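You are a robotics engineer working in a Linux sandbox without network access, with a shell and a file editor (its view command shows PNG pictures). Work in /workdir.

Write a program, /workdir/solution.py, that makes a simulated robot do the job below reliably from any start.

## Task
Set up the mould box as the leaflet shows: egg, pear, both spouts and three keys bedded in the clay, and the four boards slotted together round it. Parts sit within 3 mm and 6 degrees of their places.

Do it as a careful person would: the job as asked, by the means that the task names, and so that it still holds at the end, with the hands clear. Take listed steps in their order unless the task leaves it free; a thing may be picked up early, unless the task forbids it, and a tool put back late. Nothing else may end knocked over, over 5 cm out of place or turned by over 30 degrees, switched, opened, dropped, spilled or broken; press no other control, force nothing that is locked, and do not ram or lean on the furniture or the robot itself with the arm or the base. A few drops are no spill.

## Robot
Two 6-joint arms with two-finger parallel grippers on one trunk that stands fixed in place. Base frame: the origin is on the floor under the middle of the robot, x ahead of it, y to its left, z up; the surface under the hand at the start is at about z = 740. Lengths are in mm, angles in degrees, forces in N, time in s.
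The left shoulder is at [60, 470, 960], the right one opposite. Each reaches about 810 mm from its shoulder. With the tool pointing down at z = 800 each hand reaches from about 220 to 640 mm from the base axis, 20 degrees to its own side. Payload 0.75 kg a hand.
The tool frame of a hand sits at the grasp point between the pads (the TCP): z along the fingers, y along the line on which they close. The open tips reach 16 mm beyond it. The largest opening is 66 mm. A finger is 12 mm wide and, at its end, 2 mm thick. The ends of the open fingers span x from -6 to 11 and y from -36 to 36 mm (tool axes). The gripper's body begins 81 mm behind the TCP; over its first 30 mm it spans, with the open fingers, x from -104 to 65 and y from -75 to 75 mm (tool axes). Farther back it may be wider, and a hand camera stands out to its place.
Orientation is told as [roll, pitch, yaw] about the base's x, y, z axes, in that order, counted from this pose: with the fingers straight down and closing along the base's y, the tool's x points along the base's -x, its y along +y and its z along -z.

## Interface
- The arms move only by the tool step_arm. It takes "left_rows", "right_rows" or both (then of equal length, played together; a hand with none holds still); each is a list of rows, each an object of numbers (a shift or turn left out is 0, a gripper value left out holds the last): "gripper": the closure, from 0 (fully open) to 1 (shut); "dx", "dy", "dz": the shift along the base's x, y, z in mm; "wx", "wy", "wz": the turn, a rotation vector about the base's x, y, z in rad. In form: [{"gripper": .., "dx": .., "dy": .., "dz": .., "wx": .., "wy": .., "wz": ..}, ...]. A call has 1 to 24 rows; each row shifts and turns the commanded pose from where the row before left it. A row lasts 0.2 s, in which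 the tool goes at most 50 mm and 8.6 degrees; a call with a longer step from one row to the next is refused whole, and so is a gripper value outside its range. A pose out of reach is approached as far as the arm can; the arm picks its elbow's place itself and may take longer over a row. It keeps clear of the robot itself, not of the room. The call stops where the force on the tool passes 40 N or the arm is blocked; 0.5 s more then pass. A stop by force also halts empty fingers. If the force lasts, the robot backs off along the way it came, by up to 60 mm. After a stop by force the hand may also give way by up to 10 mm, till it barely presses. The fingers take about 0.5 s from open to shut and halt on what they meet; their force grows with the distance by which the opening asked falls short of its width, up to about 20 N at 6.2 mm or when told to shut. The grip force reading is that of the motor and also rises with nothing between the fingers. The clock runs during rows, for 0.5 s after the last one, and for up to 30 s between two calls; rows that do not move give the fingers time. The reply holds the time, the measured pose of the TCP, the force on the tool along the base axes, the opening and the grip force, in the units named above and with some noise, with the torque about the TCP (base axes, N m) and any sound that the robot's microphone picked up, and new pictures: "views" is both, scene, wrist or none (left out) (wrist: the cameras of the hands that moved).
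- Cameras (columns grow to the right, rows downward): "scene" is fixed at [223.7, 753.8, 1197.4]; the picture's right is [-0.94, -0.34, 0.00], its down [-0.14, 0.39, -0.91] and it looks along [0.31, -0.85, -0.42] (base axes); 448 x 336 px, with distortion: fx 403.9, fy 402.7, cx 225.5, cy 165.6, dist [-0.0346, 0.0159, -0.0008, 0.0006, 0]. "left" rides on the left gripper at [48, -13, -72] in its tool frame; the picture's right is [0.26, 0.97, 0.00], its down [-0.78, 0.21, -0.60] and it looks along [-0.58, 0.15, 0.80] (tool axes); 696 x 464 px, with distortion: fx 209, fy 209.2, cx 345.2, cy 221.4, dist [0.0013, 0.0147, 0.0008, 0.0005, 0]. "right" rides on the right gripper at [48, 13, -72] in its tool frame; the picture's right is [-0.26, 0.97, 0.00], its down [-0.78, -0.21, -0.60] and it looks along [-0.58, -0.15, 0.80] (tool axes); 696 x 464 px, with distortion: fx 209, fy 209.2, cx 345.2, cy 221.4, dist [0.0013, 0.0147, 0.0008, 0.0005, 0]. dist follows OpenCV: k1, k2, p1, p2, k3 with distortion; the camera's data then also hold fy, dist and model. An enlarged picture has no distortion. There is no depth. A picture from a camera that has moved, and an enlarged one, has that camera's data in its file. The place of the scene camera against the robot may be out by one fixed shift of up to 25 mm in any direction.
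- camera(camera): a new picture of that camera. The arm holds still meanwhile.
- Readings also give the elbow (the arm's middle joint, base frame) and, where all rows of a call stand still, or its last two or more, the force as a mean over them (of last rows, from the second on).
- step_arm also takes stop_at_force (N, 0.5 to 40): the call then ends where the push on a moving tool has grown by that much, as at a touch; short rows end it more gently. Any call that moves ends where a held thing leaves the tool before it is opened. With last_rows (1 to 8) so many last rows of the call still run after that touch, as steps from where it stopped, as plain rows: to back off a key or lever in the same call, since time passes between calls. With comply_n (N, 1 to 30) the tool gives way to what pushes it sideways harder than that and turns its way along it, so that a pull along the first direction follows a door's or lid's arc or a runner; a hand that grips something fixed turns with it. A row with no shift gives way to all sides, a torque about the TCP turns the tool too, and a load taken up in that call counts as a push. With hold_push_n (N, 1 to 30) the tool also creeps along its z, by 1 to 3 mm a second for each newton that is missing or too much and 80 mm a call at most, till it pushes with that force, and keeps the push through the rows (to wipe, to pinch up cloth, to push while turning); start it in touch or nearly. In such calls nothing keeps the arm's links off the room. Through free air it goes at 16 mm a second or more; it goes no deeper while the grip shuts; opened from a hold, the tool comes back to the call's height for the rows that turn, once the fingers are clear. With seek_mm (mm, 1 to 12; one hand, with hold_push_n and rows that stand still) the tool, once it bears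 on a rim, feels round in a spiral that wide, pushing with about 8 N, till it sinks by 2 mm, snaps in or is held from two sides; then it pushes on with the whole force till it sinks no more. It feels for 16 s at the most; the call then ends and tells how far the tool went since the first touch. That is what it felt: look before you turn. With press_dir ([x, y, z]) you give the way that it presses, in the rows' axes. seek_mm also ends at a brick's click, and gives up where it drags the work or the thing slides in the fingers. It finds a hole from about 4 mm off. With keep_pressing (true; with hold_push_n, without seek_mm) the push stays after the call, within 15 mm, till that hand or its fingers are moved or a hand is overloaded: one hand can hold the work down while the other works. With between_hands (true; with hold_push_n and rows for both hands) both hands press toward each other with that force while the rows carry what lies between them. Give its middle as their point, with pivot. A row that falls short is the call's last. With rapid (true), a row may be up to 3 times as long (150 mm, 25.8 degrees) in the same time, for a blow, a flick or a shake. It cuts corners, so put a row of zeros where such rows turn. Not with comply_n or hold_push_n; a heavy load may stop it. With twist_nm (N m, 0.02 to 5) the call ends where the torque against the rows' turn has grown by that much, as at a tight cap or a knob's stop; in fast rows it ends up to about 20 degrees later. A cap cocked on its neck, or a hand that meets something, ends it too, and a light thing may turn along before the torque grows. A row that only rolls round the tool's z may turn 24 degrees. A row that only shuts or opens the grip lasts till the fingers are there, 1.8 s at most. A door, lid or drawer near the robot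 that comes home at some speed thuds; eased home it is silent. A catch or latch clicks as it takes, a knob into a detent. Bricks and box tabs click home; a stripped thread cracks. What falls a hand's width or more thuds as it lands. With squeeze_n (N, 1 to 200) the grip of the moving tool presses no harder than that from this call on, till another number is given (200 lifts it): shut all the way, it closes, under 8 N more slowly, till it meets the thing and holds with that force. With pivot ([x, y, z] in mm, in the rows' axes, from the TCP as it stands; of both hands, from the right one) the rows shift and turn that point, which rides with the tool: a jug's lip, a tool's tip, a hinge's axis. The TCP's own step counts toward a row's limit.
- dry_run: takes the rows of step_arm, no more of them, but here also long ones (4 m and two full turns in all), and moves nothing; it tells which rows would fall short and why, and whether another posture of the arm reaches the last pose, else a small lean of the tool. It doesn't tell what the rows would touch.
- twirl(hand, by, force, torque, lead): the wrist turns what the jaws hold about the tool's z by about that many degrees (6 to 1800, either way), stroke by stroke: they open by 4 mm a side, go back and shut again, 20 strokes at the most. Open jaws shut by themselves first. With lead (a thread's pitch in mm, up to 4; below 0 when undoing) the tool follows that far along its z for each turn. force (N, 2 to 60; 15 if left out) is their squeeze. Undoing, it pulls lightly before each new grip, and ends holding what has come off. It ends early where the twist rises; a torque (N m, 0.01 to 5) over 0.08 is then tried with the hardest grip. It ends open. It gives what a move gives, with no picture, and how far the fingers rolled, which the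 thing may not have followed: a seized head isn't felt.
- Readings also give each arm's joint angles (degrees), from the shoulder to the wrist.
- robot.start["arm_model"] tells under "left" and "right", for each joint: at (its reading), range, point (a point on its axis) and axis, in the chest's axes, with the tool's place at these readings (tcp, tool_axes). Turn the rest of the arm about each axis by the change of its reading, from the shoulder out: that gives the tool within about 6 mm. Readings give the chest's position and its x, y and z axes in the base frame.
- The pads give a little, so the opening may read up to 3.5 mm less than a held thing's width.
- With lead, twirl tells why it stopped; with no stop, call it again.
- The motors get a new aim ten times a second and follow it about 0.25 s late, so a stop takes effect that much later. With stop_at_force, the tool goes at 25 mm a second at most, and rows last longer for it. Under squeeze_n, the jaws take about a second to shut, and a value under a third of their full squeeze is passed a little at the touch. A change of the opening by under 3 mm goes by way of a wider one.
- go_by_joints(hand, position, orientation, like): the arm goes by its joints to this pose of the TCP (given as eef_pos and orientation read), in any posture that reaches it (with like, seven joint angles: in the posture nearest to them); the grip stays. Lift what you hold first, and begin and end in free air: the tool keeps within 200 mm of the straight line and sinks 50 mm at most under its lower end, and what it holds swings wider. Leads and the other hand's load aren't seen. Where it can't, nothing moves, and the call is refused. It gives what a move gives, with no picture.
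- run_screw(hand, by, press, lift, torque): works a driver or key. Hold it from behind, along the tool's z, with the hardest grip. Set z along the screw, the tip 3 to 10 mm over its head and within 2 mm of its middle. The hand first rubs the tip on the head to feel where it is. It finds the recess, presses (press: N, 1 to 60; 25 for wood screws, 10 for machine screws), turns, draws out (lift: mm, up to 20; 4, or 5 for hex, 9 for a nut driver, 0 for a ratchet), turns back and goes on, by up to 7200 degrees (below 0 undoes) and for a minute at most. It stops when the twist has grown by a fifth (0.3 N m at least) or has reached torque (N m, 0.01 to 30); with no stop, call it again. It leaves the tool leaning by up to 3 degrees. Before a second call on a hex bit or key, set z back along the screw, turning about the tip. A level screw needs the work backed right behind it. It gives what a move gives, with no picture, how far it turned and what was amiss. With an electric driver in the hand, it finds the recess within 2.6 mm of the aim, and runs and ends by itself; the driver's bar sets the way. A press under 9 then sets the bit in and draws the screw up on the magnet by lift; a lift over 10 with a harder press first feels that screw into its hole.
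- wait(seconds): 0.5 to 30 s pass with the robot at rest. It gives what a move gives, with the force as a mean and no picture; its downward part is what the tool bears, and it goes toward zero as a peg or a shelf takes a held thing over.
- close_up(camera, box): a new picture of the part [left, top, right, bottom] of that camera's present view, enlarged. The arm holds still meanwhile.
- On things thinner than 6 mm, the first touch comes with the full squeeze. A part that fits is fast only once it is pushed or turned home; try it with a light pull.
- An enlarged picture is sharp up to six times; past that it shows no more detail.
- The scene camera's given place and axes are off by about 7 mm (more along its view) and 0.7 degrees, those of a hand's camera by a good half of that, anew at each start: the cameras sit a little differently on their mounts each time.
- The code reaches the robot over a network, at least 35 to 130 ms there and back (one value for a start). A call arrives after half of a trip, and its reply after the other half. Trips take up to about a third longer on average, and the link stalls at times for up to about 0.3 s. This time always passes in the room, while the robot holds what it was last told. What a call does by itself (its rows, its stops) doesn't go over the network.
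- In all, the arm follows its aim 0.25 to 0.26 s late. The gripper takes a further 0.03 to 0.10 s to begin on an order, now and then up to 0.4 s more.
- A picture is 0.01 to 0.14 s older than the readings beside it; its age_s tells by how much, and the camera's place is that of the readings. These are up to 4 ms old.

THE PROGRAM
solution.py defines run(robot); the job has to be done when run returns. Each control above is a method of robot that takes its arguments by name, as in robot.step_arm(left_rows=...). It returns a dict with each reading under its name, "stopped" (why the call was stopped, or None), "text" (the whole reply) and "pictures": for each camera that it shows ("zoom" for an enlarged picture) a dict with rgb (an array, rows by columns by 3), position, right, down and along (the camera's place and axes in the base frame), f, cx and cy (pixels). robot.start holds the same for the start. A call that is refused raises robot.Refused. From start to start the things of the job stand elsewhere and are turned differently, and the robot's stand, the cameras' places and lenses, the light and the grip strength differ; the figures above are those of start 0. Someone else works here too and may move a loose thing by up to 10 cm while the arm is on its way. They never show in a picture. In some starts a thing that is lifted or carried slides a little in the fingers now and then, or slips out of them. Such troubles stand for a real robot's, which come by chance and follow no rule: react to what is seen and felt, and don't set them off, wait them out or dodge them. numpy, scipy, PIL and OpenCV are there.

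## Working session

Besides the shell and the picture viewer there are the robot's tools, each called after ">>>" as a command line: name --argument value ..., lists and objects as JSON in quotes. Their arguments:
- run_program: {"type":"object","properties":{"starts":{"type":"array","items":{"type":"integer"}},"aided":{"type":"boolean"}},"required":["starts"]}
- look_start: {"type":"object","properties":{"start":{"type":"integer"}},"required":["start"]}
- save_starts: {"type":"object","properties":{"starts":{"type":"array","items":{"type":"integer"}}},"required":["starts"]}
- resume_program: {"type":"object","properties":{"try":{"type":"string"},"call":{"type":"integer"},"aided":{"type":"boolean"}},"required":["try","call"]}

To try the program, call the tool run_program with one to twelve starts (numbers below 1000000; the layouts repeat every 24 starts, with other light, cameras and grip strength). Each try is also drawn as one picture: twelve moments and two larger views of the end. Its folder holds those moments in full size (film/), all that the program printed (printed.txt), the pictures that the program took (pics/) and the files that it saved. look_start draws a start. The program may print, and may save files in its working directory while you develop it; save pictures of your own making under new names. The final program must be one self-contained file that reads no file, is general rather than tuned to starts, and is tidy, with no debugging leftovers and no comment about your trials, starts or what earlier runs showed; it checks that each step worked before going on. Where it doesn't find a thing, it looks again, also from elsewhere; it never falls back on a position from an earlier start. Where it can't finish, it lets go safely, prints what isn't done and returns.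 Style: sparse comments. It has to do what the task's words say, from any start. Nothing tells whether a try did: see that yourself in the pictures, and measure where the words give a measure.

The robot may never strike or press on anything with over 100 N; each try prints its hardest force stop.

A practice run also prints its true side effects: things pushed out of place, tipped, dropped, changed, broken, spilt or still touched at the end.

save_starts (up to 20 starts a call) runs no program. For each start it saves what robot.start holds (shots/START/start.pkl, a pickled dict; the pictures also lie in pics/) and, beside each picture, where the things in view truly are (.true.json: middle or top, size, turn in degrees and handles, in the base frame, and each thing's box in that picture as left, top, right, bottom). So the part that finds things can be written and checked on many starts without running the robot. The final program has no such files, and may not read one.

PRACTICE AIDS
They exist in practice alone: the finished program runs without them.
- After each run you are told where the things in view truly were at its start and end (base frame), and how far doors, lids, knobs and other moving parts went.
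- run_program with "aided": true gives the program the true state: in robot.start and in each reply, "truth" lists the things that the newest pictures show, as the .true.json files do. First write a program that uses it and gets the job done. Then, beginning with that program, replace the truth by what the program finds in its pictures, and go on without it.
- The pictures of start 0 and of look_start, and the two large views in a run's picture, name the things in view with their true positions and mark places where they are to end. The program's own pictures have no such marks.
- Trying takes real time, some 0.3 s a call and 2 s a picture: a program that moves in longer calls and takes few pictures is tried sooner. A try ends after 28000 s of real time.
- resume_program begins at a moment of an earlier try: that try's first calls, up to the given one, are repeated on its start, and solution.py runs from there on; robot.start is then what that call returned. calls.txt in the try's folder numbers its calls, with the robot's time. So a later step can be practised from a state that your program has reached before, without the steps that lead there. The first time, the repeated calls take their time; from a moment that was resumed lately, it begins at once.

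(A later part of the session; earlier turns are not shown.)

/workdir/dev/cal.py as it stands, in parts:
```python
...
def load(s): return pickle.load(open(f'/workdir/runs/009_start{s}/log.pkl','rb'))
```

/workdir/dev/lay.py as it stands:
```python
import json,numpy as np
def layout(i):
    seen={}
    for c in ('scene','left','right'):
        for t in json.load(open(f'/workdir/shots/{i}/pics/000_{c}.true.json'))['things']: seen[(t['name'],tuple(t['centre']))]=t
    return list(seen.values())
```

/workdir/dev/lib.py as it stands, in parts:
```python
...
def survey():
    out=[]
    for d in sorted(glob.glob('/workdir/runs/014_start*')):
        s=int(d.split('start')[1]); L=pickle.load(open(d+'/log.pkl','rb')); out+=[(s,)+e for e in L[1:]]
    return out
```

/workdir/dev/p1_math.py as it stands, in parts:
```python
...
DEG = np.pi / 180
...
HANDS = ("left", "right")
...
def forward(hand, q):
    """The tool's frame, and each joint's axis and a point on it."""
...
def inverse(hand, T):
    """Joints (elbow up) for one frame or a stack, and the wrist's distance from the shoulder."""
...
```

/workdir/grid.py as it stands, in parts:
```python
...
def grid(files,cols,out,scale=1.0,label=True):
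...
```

```bash
cd /workdir; cat dev/expA.py dev/t_kin.py dev/t_mould2.py dev/cal.py grid.py dev/plot.py dev/plotlay.py; python3 -c "
import sys; sys.path+=['dev']
from lay import *
for t in layout(0): print(t)
"
```

```text
import pickle
DEAD=np.array([.32,.68,.6,.17,.17,.25])*DEG
class A:
    def __init__(s,robot,h,log):
        s.r,s.h,s.log=robot,h,log; s.read(robot.start); s.cmd=s.T.copy(); s.slack=np.zeros(6)
    def read(s,r):
        s.last=r; s.T=frame(r[s.h+'_eef_pos'],Rotation.from_euler('xyz',r[s.h+'_orientation'],degrees=True).as_matrix()@np.diag([-1.,1,-1])); s.q=inverse(s.h,s.T)[0]
    def sync(s,T):
        o=Rotation.from_matrix(T[:3,:3]@np.diag([-1.,1,-1])).as_euler('xyz',degrees=True)
        r=s.r.go_by_joints(hand=s.h,position=T[:3,3].tolist(),orientation=o.tolist(),like=s.last[s.h+'_joint angles'])
        s.cmd=T.copy(); s.read(r); print('sync',r['time_s'],r['stopped'],np.round(s.T[:3,3]-T[:3,3],1),np.round(rotvec(s.T[:3,:3]@T[:3,:3].T)/DEG,1))
    def play(s,poses,pad=0,**k):
        rows=[];q0=s.q;c0=inverse(s.h,s.cmd)[0]
        for T in poses:
            d=np.r_[T[:3,3]-s.cmd[:3,3],rotvec(T[:3,:3]@s.cmd[:3,:3].T)]; s.cmd=T
            rows.append(dict(zip(('dx','dy','dz','wx','wy','wz'),d.tolist())))
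        rows+=[{'dx':0.}]*pad
        for i in range(0,len(rows),24):
            r=s.r.step_arm(**{s.h+'_rows':rows[i:i+24]},**k)
            if r['stopped']: print('STOP',r['stopped'])
        s.read(r)
        dq=s.q-q0; dc=inverse(s.h,s.cmd)[0]-c0
        s.slack=np.where(abs(dq)>1*DEG,np.sign(dq),np.clip(s.slack+(dc-dq)/DEAD,-1,1))
        s.log.append(('move',s.h,s.cmd,s.q,s.slack,r['time_s'],r[s.h+'_ft_force']))
    def goq(s,q,**k):
        q0=inverse(s.h,s.cmd)[0]
        ts=np.linspace(0,1,60); Ts=[forward(s.h,q0+t*(q-q0))[0] for t in ts]
        L=np.r_[0,np.cumsum([max(norm(a[:3,3]-b[:3,3])/40,norm(rotvec(a[:3,:3].T@b[:3,:3]))/.13) for a,b in zip(Ts,Ts[1:])])]
        n=int(np.ceil(L[-1]))
        s.play([forward(s.h,q0+np.interp(l,L,ts)*(q-q0))[0] for l in np.linspace(0,L[-1],n+1)[1:]],**k)
    def settle(s,q,tol=.5,n=10):
        goal=forward(s.h,q)[0]; errs=[]
        for i in range(n):
            e=norm(s.T[:3,3]-goal[:3,3]); ea=norm(rotvec(s.T[:3,:3].T@goal[:3,:3]))/DEG; errs.append(round(float(e),1))
            if e<tol and ea<.5: break
            err=q-s.q; J=jacobian(s.h,s.q,goal[:3,3]); eff=abs(err)*np.maximum(norm(J[:3].T),100)
            step=np.where(eff>.4*tol,.85*err+(np.sign(err)-s.slack)*DEAD*.85,0)
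            s.play([forward(s.h,inverse(s.h,s.cmd)[0]+step)[0]],pad=1)
        print('settle',errs)
from lib import *
D=[o for o in pickle.load(open('dev/mfits3.pkl','rb')) if o[7]>.7]
def loads(h,q):
    T,ax,pt=forward(h,q)
    masses=[(1,.8,pt[1]+.7*(pt[2]-pt[1])),(2,.75,(pt[2]+pt[4])/2),(4,1.0,T[:3,3]-T[:3,2]*110)]
    return np.array([sum(m*9.81e-3*np.cross(c-pt[j],-Z)@ax[j] for k,m,c in masses if k>=j or (j==3 and k==4)) if j<5 else 9.81e-3*.1*np.cross(-80*T[:3,0],-Z)@ax[5] for j in range(6)])
views=[]
for o in D:
    s,h,q,slack,T,p,pose=o[:7]; C=pic(p).pose
    views.append((s,h,q,slack,inv(T)@C,inv(pose)@C,loads(h,q)))
keys=sorted({v[:2] for v in views})
def run(name,shared,per,verbose=False):
    ns=len(shared(views[0])); npx=len(per(views[0]))
    def res(x,full=False):
        r=[]
        for v in views:
            s,h,q,slack,mount,rel,tau=v; k=keys.index((s,h)); a=x[9+ns+k*(npx+6):][:npx+6]; m=x[3*[1,8,15].index(s):][:3]
            dq=np.zeros(6)
            for c,(j,f) in zip(x[9:9+ns],shared(v)): dq[j]+=c*f*DEG
            for c,(j,f) in zip(a[6:],per(v)): dq[j]+=c*f*DEG
            Tt=forward(h,q+dq)[0]; pred=Tt@nudge(np.r_[0,0,0,a[3:6]*DEG])@frame(a[:3])@mount
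            true=flat(TRUE[s][0]+m[0],TRUE[s][1]+m[1],(TRUE[s][2]+m[2])*DEG)@rel
            E=true@inv(pred); c=np.r_[TRUE[s][:2],786]
            r.append(np.r_[apply(E,c)-c,rotvec(E)/DEG])
        r=np.array(r)
        if full: return r
        pri=[x[:9]/.3,x[9:9+ns]/5]+[x[9+ns+k*(npx+6):][:npx+6]/np.r_[4,4,4,1,1,1,[3]*npx] for k in range(len(keys))]
        return np.r_[(r/[1,1,1,.25,.25,.25]).ravel(),np.concatenate(pri)]
    x=least_squares(res,np.zeros(9+ns+len(keys)*(npx+6)),method='lm').x; r=res(x,True)
    print(name,'rms',r.std(0),'shared',x[9:9+ns])
    if verbose:
        for k in range(len(keys)): print(keys[k],x[9+ns+k*(npx+6):][:npx+6])
    return r
off=lambda v:[(j,1) for j in range(6)]
if __name__=='__main__':
    print(np.array([v[6] for v in views]).mean(0),np.array([v[6] for v in views]).std(0))
    run('offsets',lambda v:[],off,True)
    run('+sag',lambda v:[(j,v[6][j]) for j in range(1,6)],off,True)
    run('+sag+sign',lambda v:[(j,v[6][j]) for j in range(1,6)]+[(j,np.tanh(v[6][j]/.1)) for j in (3,4)]+[(j,v[3][j]) for j in range(6)],off,True)
from lib import *
out=[]; ims=[]; ref=pickle.load(open('dev/mfits2.pkl','rb')); t=time.time()
for o in ref:
    s=o[0]; M=flat(*TRUE[s][:2],TRUE[s][2]*DEG); P=pic(o[5])
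    f=Fit([P],MOULD,M,[15,15,15,.05,.05,.05],35,about=M@frame((0,0,40)))
    out.append(o[:6]+[f.pose,f.support,norm(f.pose[:3,3]-o[6][:3,3]),f.covariance])
    ims.append(draw(P,[f])); cv2.putText(ims[-1],'%d %.2f'%(len(ims)-1,f.support),(5,30),0,1,(0,0,0),2)
print(np.array([o[7] for o in out]),(time.time()-t)/84); print(np.array([o[8] for o in out]))
pickle.dump(out,open('dev/mfits3.pkl','wb'))
o=np.argsort([o[7] for o in out]); grid([ims[i] for i in list(o[:4])+list(o[30::40])],3,'v/a.png',.7)
import pickle,numpy as np
TRUE={8:(348,45,102),1:(552,-1,10),15:(432,-28,89)}
def load(s): return pickle.load(open(f'/workdir/runs/009_start{s}/log.pkl','rb'))
import cv2,numpy as np,sys
def grid(files,cols,out,scale=1.0,label=True):
    ims=[cv2.imread(f) if isinstance(f,str) else f for f in files]
    if scale!=1: ims=[cv2.resize(i,None,fx=scale,fy=scale,interpolation=cv2.INTER_CUBIC if scale>1 else cv2.INTER_AREA) for i in ims]
    h=max(i.shape[0] for i in ims); w=max(i.shape[1] for i in ims)
    rows=(len(ims)+cols-1)//cols
    g=np.zeros((rows*h,cols*w,3),np.uint8)
    for k,i in enumerate(ims):
        y,x=(k//cols)*h,(k%cols)*w
        g[y:y+i.shape[0],x:x+i.shape[1]]=i
        if label and isinstance(files[k],str): cv2.putText(g,files[k].split('/')[-1][:-4],(x+3,y+14),0,0.5,(0,255,255),1)
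    cv2.imwrite(out,g)
if __name__=='__main__':
    grid(sys.argv[3:],int(sys.argv[1]),'v/a.png',float(sys.argv[2]))
import numpy as np,cv2
COL=[(200,0,0),(0,0,220),(0,150,0),(200,0,200),(0,150,200),(120,120,0),(0,0,0),(120,120,120)]
def plot(series,title='',w=330,h=240,dots=False,ylim=None):
    im=np.full((h,w,3),255,np.uint8)
    X=np.concatenate([np.asarray(s[0],float) for s in series]);Y=np.concatenate([np.asarray(s[1],float) for s in series])
    x0,x1,y0,y1=X.min(),X.max()+1e-9,Y.min(),Y.max()+1e-9
    if ylim: y0,y1=ylim
    f=lambda x,y:np.c_[38+(np.asarray(x)-x0)/(x1-x0)*(w-45),h-18-(np.asarray(y)-y0)/(y1-y0)*(h-38)].astype(np.int32)
    for t in np.linspace(0,1,5):
        a=f([x0,x1],[y0+t*(y1-y0)]*2); cv2.line(im,tuple(a[0]),tuple(a[1]),(225,225,225)); cv2.putText(im,'%.2f'%(y0+t*(y1-y0)),(0,a[0][1]+3),0,.33,(0,0,0))
        a=f([x0+t*(x1-x0)]*2,[y0,y1]); cv2.line(im,tuple(a[0]),tuple(a[1]),(225,225,225)); cv2.putText(im,'%.3g'%(x0+t*(x1-x0)),(a[0][0]-14,h-4),0,.33,(0,0,0))
    for k,s in enumerate(series):
        p=f(s[0],s[1])
        if not dots: cv2.polylines(im,[p],False,COL[k%8],1,cv2.LINE_AA)
        for a in p: cv2.circle(im,tuple(a),1,COL[k%8],-1)
    cv2.putText(im,title,(40,12),0,.45,(0,0,0)); return im
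def sheet(ims,cols,out='/workdir/v/a.png'):
    ims=list(ims)
    while len(ims)%cols: ims.append(np.zeros_like(ims[0]))
    cv2.imwrite(out,np.vstack([np.hstack(ims[i:i+cols]) for i in range(0,len(ims),cols)]))
import sys; sys.path.insert(0,'/workdir/dev')
from lay import *
import cv2
tiles=[]
for i in range(24):
    sc=0.32; im=np.full((int(760*sc),int(1060*sc),3),255,np.uint8)
    P=lambda p:(int((530-p[1])*sc),int((920-p[0])*sc))
    for sh in ((60,470),(60,-470)):
        for r,c in((595,(200,200,255)),(705,(255,200,200))): cv2.circle(im,P(sh),int(r*sc),c,1)
    for t in layout(i):
        a=np.radians(t['yaw']); u=np.array([np.cos(a),np.sin(a)]); n=np.array([-u[1],u[0]]); c=np.array(t['centre'][:2]); s=t['size']
        col={'mould key':(0,0,255),'clay pear':(0,140,0),'clay egg':(200,0,200),'pouring spout':(0,190,255)}.get(t['name'],(60,60,60))
        pts=np.array([P(c+x*s[0]/2*u+y*s[1]/2*n) for x,y in((1,1),(1,-1),(-1,-1),(-1,1))])
        cv2.polylines(im,[pts],True,col,1 if col==(60,60,60) else 2)
        if t['name']=='mould board': cv2.line(im,P(c),P(c+60*n),(0,190,255),2)
    cv2.putText(im,str(i),(3,16),0,0.6,(0,0,0),2); cv2.rectangle(im,(0,0),im.shape[1::-1],(0,0,0),1)
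    tiles.append(im)
cv2.imwrite('/workdir/v/a.png',np.vstack([np.hstack(tiles[r*6:r*6+6]) for r in range(4)]))
{'name': 'mould board', 'centre': [495.0, 1.0, 763.0], 'size': [220.0, 200.0, 46.0], 'yaw': -93.0, 'tilt': 0, 'foot_top_z': [740.0, 786.0], 'box': [386, 121, 516, 230]}
{'name': 'clay egg', 'centre': [489.0, -422.0, 759.0], 'size': [40.0, 52.0, 40.0], 'yaw': -75.0, 'tilt': 17, 'foot_top_z': [730.0, 787.0]}
{'name': 'pouring spout', 'centre': [395.0, -245.0, 774.0], 'size': [26.0, 27.0, 26.0], 'yaw': -82.0, 'tilt': 0, 'foot_top_z': [761.0, 787.0], 'box': [309, 161, 324, 179]}
{'name': 'clay pear', 'centre': [681.0, -148.0, 757.0], 'size': [42.0, 56.0, 42.0], 'yaw': 129.0, 'tilt': 33, 'foot_top_z': [720.0, 793.0], 'box': [373, 251, 393, 267]}
{'name': 'pouring spout', 'centre': [411.0, -354.0, 774.0], 'size': [26.0, 27.0, 26.0], 'yaw': -82.0, 'tilt': 0, 'foot_top_z': [761.0, 787.0], 'box': [260, 180, 276, 198]}
{'name': 'mould key', 'centre': [648.0, 100.0, 753.0], 'size': [19.0, 19.0, 26.0], 'yaw': -155.0, 'tilt': 0, 'foot_top_z': [740.0, 765.0]}
{'name': 'mould key', 'centre': [509.0, -314.0, 753.0], 'size': [19.0, 19.0, 26.0], 'yaw': -94.0, 'tilt': 0, 'foot_top_z': [740.0, 765.0], 'box': [300, 214, 308, 223]}
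{'name': 'mould key', 'centre': [346.0, -116.0, 753.0], 'size': [19.0, 19.0, 26.0], 'yaw': -90.0, 'tilt': 0, 'foot_top_z': [740.0, 765.0], 'box': [371, 116, 382, 129]}
{'name': 'long board', 'centre': [381.0, 290.0, 788.0], 'size': [188.0, 9.0, 80.0], 'yaw': -119.0, 'tilt': 0, 'foot_top_z': [748.0, 828.0], 'box': [593, 13, 817, 102]}
{'name': 'short board', 'centre': [421.0, 267.0, 788.0], 'size': [168.0, 9.0, 80.0], 'yaw': -119.0, 'tilt': 0, 'foot_top_z': [748.0, 828.0], 'box': [568, 72, 770, 138]}
{'name': 'long board', 'centre': [461.0, 245.0, 788.0], 'size': [188.0, 9.0, 80.0], 'yaw': -119.0, 'tilt': 0, 'foot_top_z': [748.0, 828.0], 'box': [539, 111, 698, 163]}
{'name': 'short board', 'centre': [501.0, 222.0, 788.0], 'size': [168.0, 9.0, 80.0], 'yaw': -119.0, 'tilt': 0, 'foot_top_z': [748.0, 828.0], 'box': [525, 145, 616, 179]}
{'name': 'model rest', 'centre': [385.0, -271.0, 755.0], 'size': [230.0, 80.0, 30.0], 'yaw': -82.0, 'tilt': 0, 'foot_top_z': [740.0, 770.0], 'box': [244, 119, 364, 194]}
{'name': 'board rack', 'centre': [441.0, 256.0, 754.0], 'size': [80.0, 180.0, 28.0], 'yaw': -119.0, 'tilt': 0, 'foot_top_z': [740.0, 768.0], 'box': [535, 58, 699, 178]}
{'name': 'key block', 'centre': [555.0, -235.0, 748.0], 'size': [150.0, 40.0, 16.0], 'yaw': -90.0, 'tilt': 0, 'foot_top_z': [740.0, 756.0], 'box': [309, 212, 373, 239]}
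```

View /workdir/start0/pics/000_scene.png

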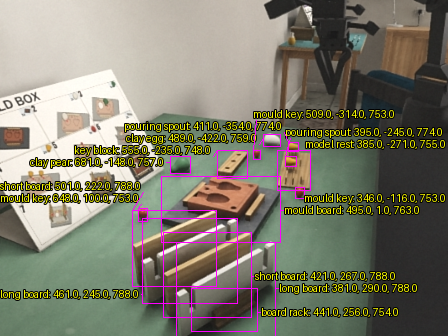

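View /workdir/start0/pics/000_left.png

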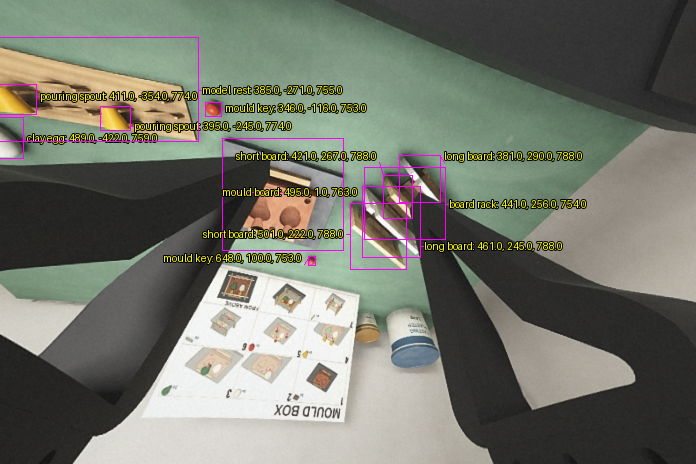

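```bash
cd /workdir; python3 dev/plotlay.py
```

```text
(no output)
```

View /workdir/v/a.png

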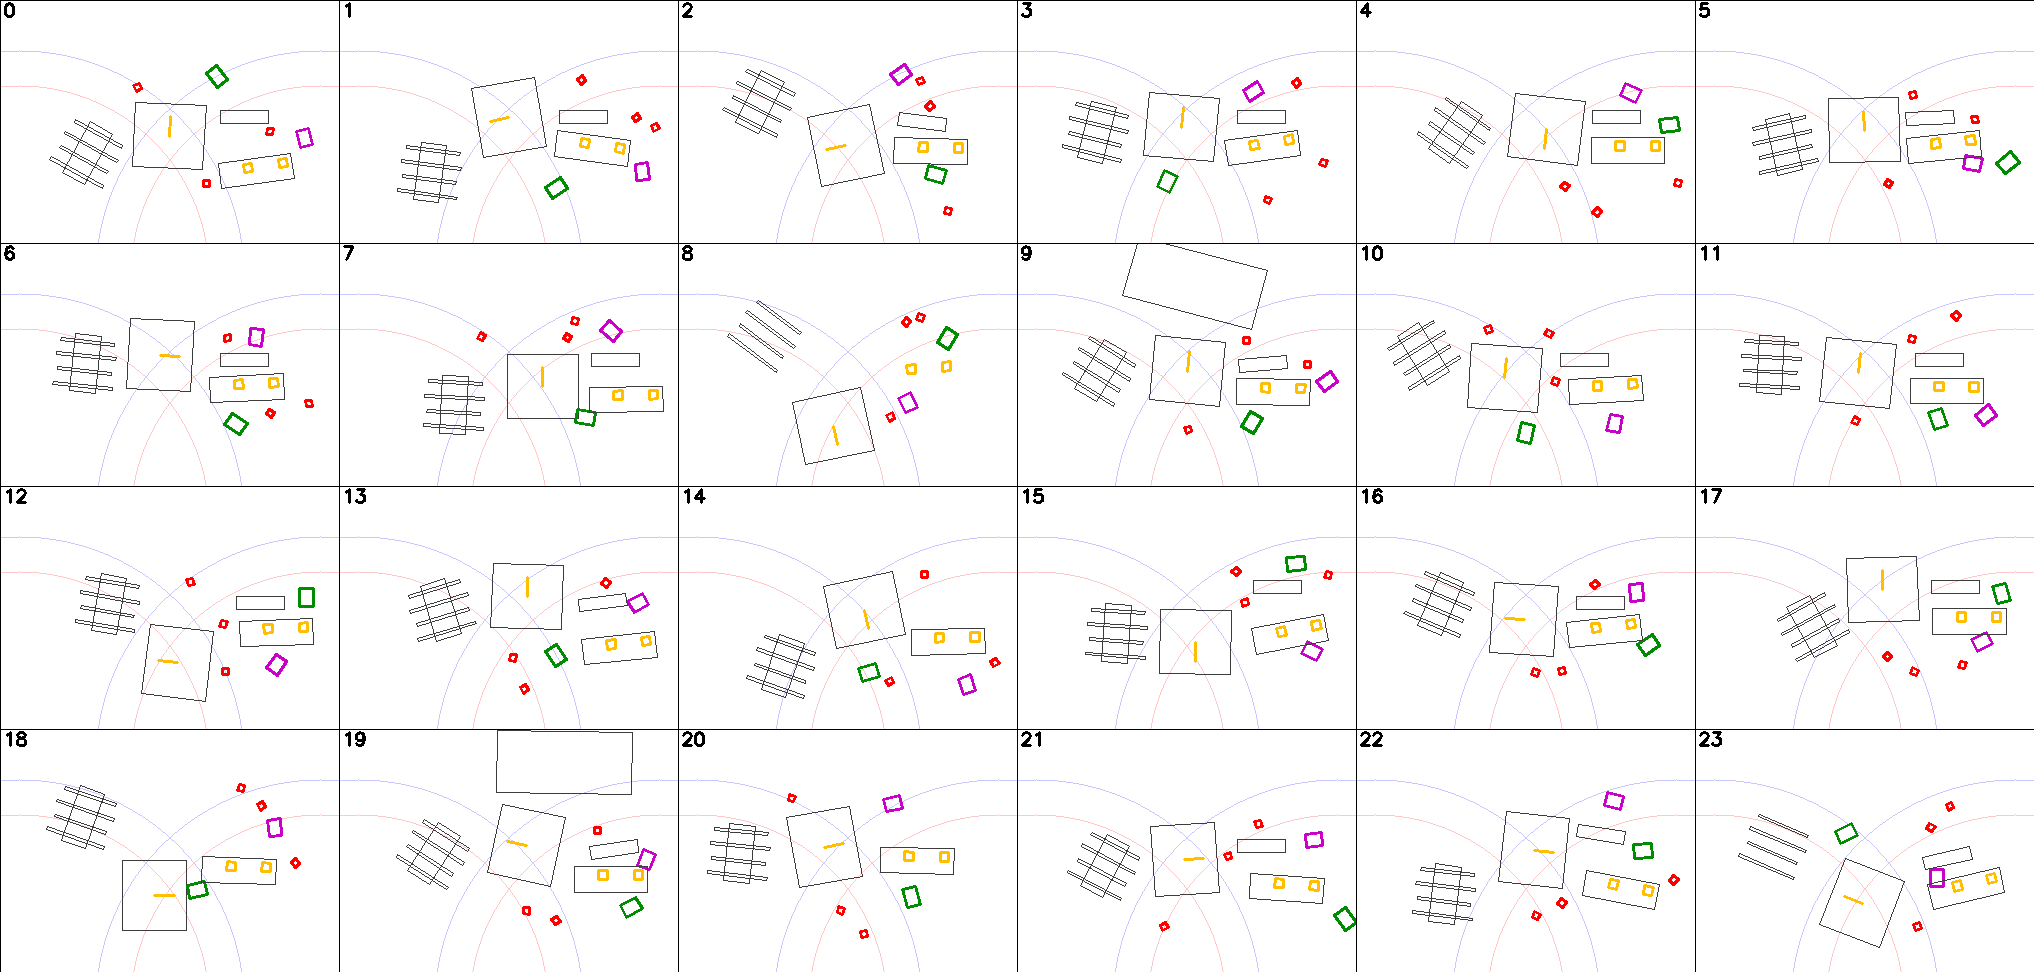

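```bash
cd /workdir; df -h /workdir | tail -1; ls runs/009_start1 | head; ls runs/009_start1/pics | head -8; head -5 runs/009_start1/calls.txt | cut -c1-200; cat > /tmp/a.py <<'E'
import sys; sys.path+=['/workdir/dev']
from lib import *
S=[e for e in survey() if e[1]=='rack']
grid([e[5]['rgb'][...,::-1].copy() for e in S[:18:3]],3,'v/a.png',.9)
# lag regression
def loads(h,q):
    T,ax,pt=forward(h,q)
    masses=[(1,.8,pt[1]+.7*(pt[2]-pt[1])),(2,.75,(pt[2]+pt[4])/2),(4,1.0,T[:3,3]-T[:3,2]*110)]
    return np.array([sum(m*9.81e-3*np.cross(c-pt[j],-Z)@ax[j] for k,m,c in masses if k>=j or (j==3 and k==4)) if j<5 else 9.81e-3*.1*np.cross(-80*T[:3,0],-Z)@ax[5] for j in range(6)])
for s in (1,8,15):
  for h in HANDS:
    M=[e for e in load(s) if e[0]=='move' and e[1]==h]; R=[]
    for a,b in zip(M,M[1:]):
        R.append((inverse(h,b[2])[0]-b[3],b[3]-a[3],loads(h,b[3])))
    R=np.array(R); o=[]
    for j in range(6):
        k=abs(R[:,1,j])>2*DEG
        A=np.c_[np.sign(R[k,1,j]),R[k,2,j]] if j else np.sign(R[k,1,j])[:,None]
        c=np.linalg.lstsq(A,R[k,0,j]/DEG,rcond=None)[0]; o.append('%s±%.2f'%(np.round(c,2),(A@c-R[k,0,j]/DEG).std()))
    print(s,h,k.sum(),*o)
print(R[:,2].mean(0),R[:,2].std(0))
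E
python3 /tmp/a.py
```

```text
/dev/vda        252G  2.3G   79G   3% /
calls.txt
film
film.png
log.pkl
pics
printed.txt
solution.py
000_left.json
000_left.png
000_right.json
000_right.png
000_scene.json
000_scene.png
006_left.json
006_left.png
1 3.4 s step_arm
2 4.2 s go_by_joints
3 6.7 s step_arm
4 7.5 s go_by_joints
5 8.7 s step_arm
1 left 15 [0.16]±0.19 [ 0.72 -0.11]±0.29 [ 0.61 -0.16]±0.50 [ 0.24 -0.33]±0.15 [ 0.11 -0.24]±0.31 [ 0.4  -9.08]±0.32
1 right 15 [0.39]±0.17 [ 0.74 -0.15]±0.24 [ 0.51 -0.07]±0.45 [ 0.16 -0.44]±0.14 [ 0.19 -0.71]±0.32 [  0.54 -60.07]±0.11
8 left 15 [0.24]±0.12 [ 0.62 -0.13]±0.27 [ 0.63 -0.17]±0.31 [ 0.25 -0.1 ]±0.12 [ 0.22 -0.24]±0.21 [ 0.5  -7.42]±0.18
8 right 14 [0.33]±0.16 [ 0.75 -0.13]±0.25 [ 0.65 -0.12]±0.49 [ 0.24 -0.32]±0.16 [ 0.1  -0.56]±0.28 [  0.48 -20.33]±0.21
15 left 15 [0.2]±0.22 [ 0.65 -0.08]±0.45 [ 0.6  -0.33]±1.07 [ 0.29 -0.14]±0.21 [0.21 0.51]±0.40 [  0.86 150.5 ]±0.23
15 right 14 [0.29]±0.15 [ 0.73 -0.12]±0.28 [ 0.65 -0.16]±0.54 [ 0.26 -0.27]±0.19 [ 0.17 -0.51]±0.26 [ 0.55 33.75]±0.18
[ 0.    7.51  4.   -0.14  0.08  0.  ] [0.   1.52 0.13 0.22 0.12 0.02]
```

View /workdir/v/a.png

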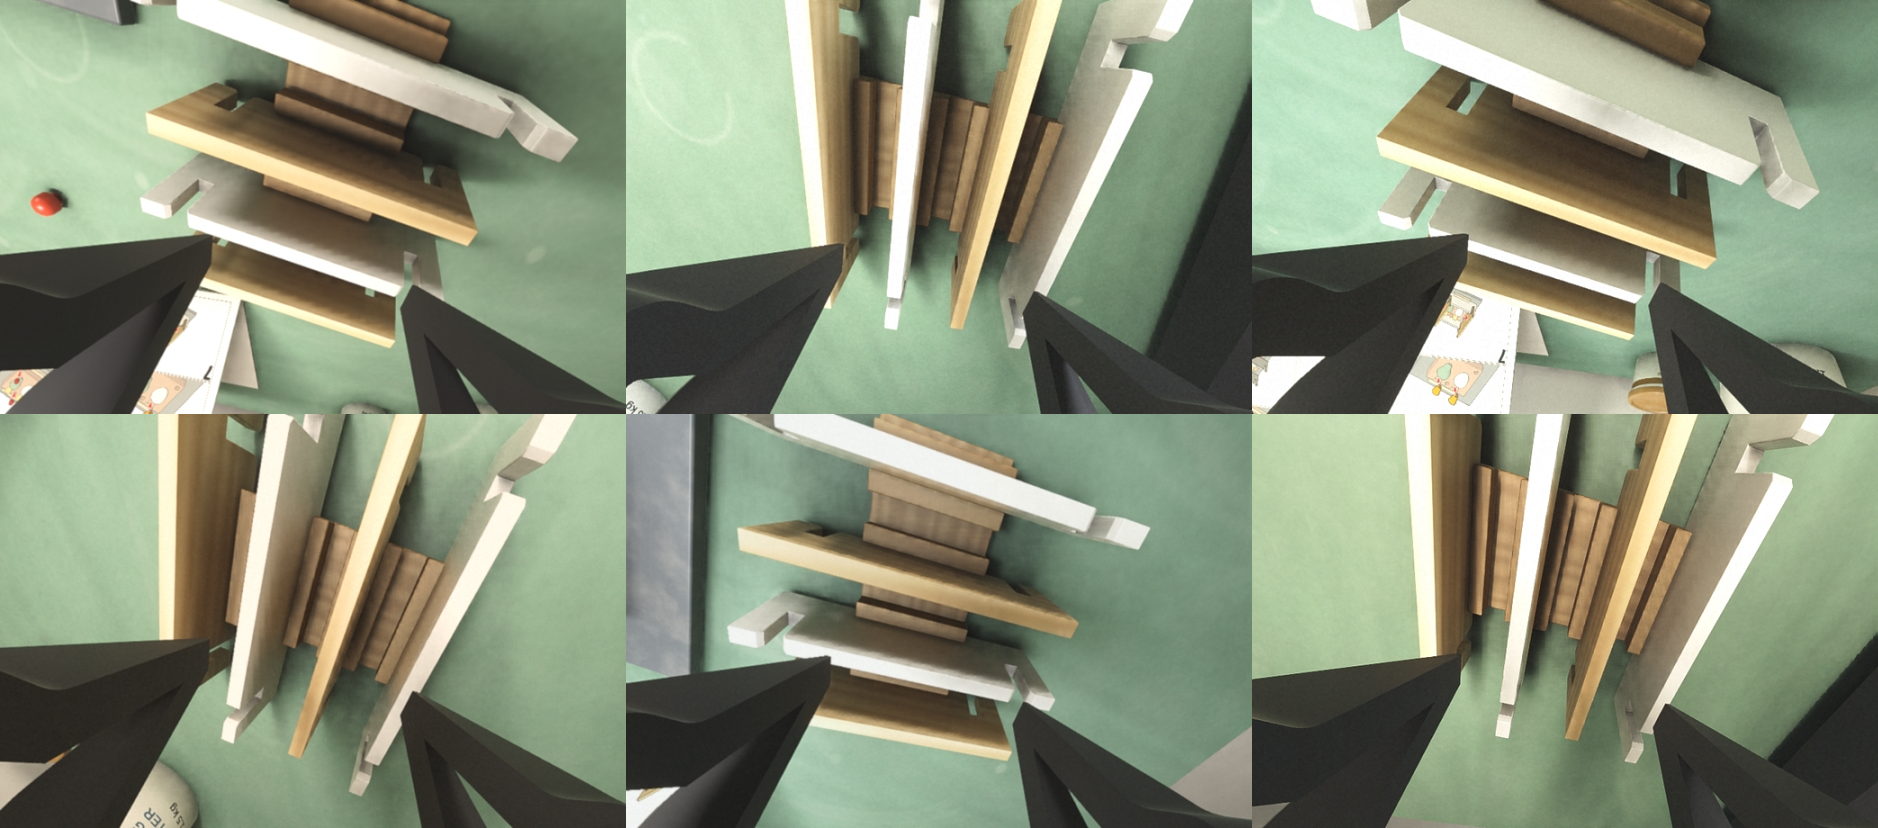

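```bash
cd /workdir; python3 -c "
import sys; sys.path+=['dev']
from lay import *
import collections
D=collections.defaultdict(list)
for i in range(24):
    for t in layout(i): D[t['name']].append((t['centre'][2],t['tilt']))
for k,v in D.items(): print(k,sorted(collections.Counter(v).items()))
print([ (i,t['centre'],t['size'],t['yaw']) for i in range(24) for t in layout(i) if 'leaf' in t['name'] or t['name'] not in ('mould board','clay egg','clay pear','pouring spout','mould key','long board','short board','model rest','board rack','key block')])
"; python3 grid.py 4 1.0 shots/{1,8,13,18,3,9,20,22}/pics/000_scene.png
```

```text
mould board [((763.0, 0), 24)]
clay egg [((759.0, 17), 20), ((759.0, 77), 1), ((759.0, 78), 1), ((759.0, 126), 1), ((760.0, 12), 1)]
pouring spout [((774.0, 0), 48)]
clay pear [((757.0, 20), 17), ((757.0, 23), 1), ((757.0, 32), 1), ((757.0, 33), 1), ((757.0, 34), 1), ((757.0, 35), 1), ((757.0, 39), 1), ((757.0, 78), 1)]
mould key [((749.0, 90), 2), ((753.0, 0), 70)]
long board [((788.0, 0), 48)]
short board [((788.0, 0), 48)]
model rest [((755.0, 0), 23)]
board rack [((754.0, 0), 22)]
key block [((748.0, 0), 20)]
leaflet [((873.0, 0), 2)]
[(9, [796.0, -26.0, 873.0], [420.0, 193.0, 265.0], -105.0), (19, [815.0, -175.0, 873.0], [420.0, 193.0, 265.0], -91.0)]
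```

View /workdir/v/a.png

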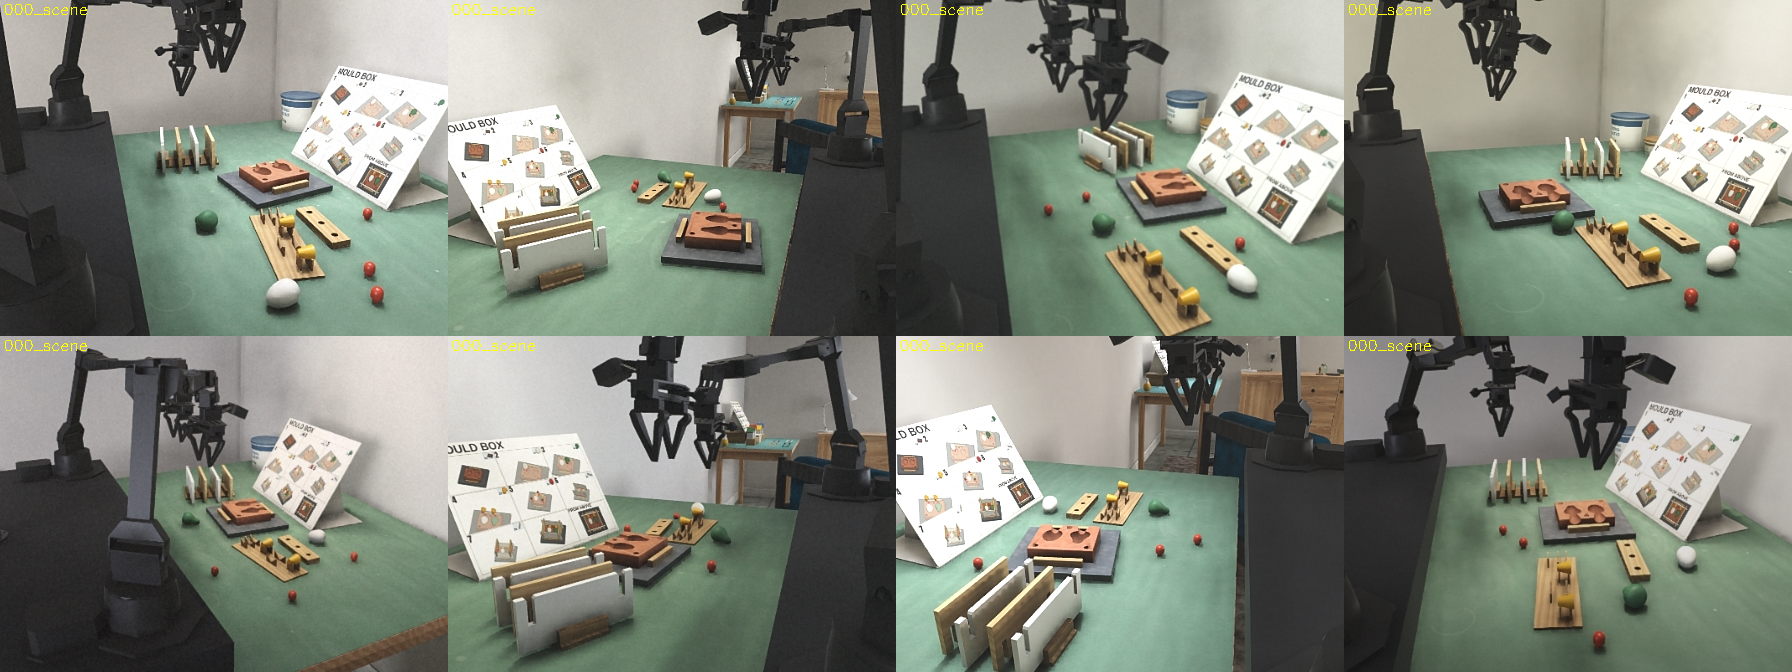

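```bash
cd /workdir; cat > /tmp/a.py <<'E'
import sys; sys.path+=['/workdir/dev']
from lib import *
S=[e for e in survey() if e[1]=='part' and 'spout' in e[6]['name']]
print(len(S))
grid([e[5]['rgb'][...,::-1].copy() for e in S[:6]],3,'v/a.png',.9)
E
python3 /tmp/a.py
```

```text
2
```

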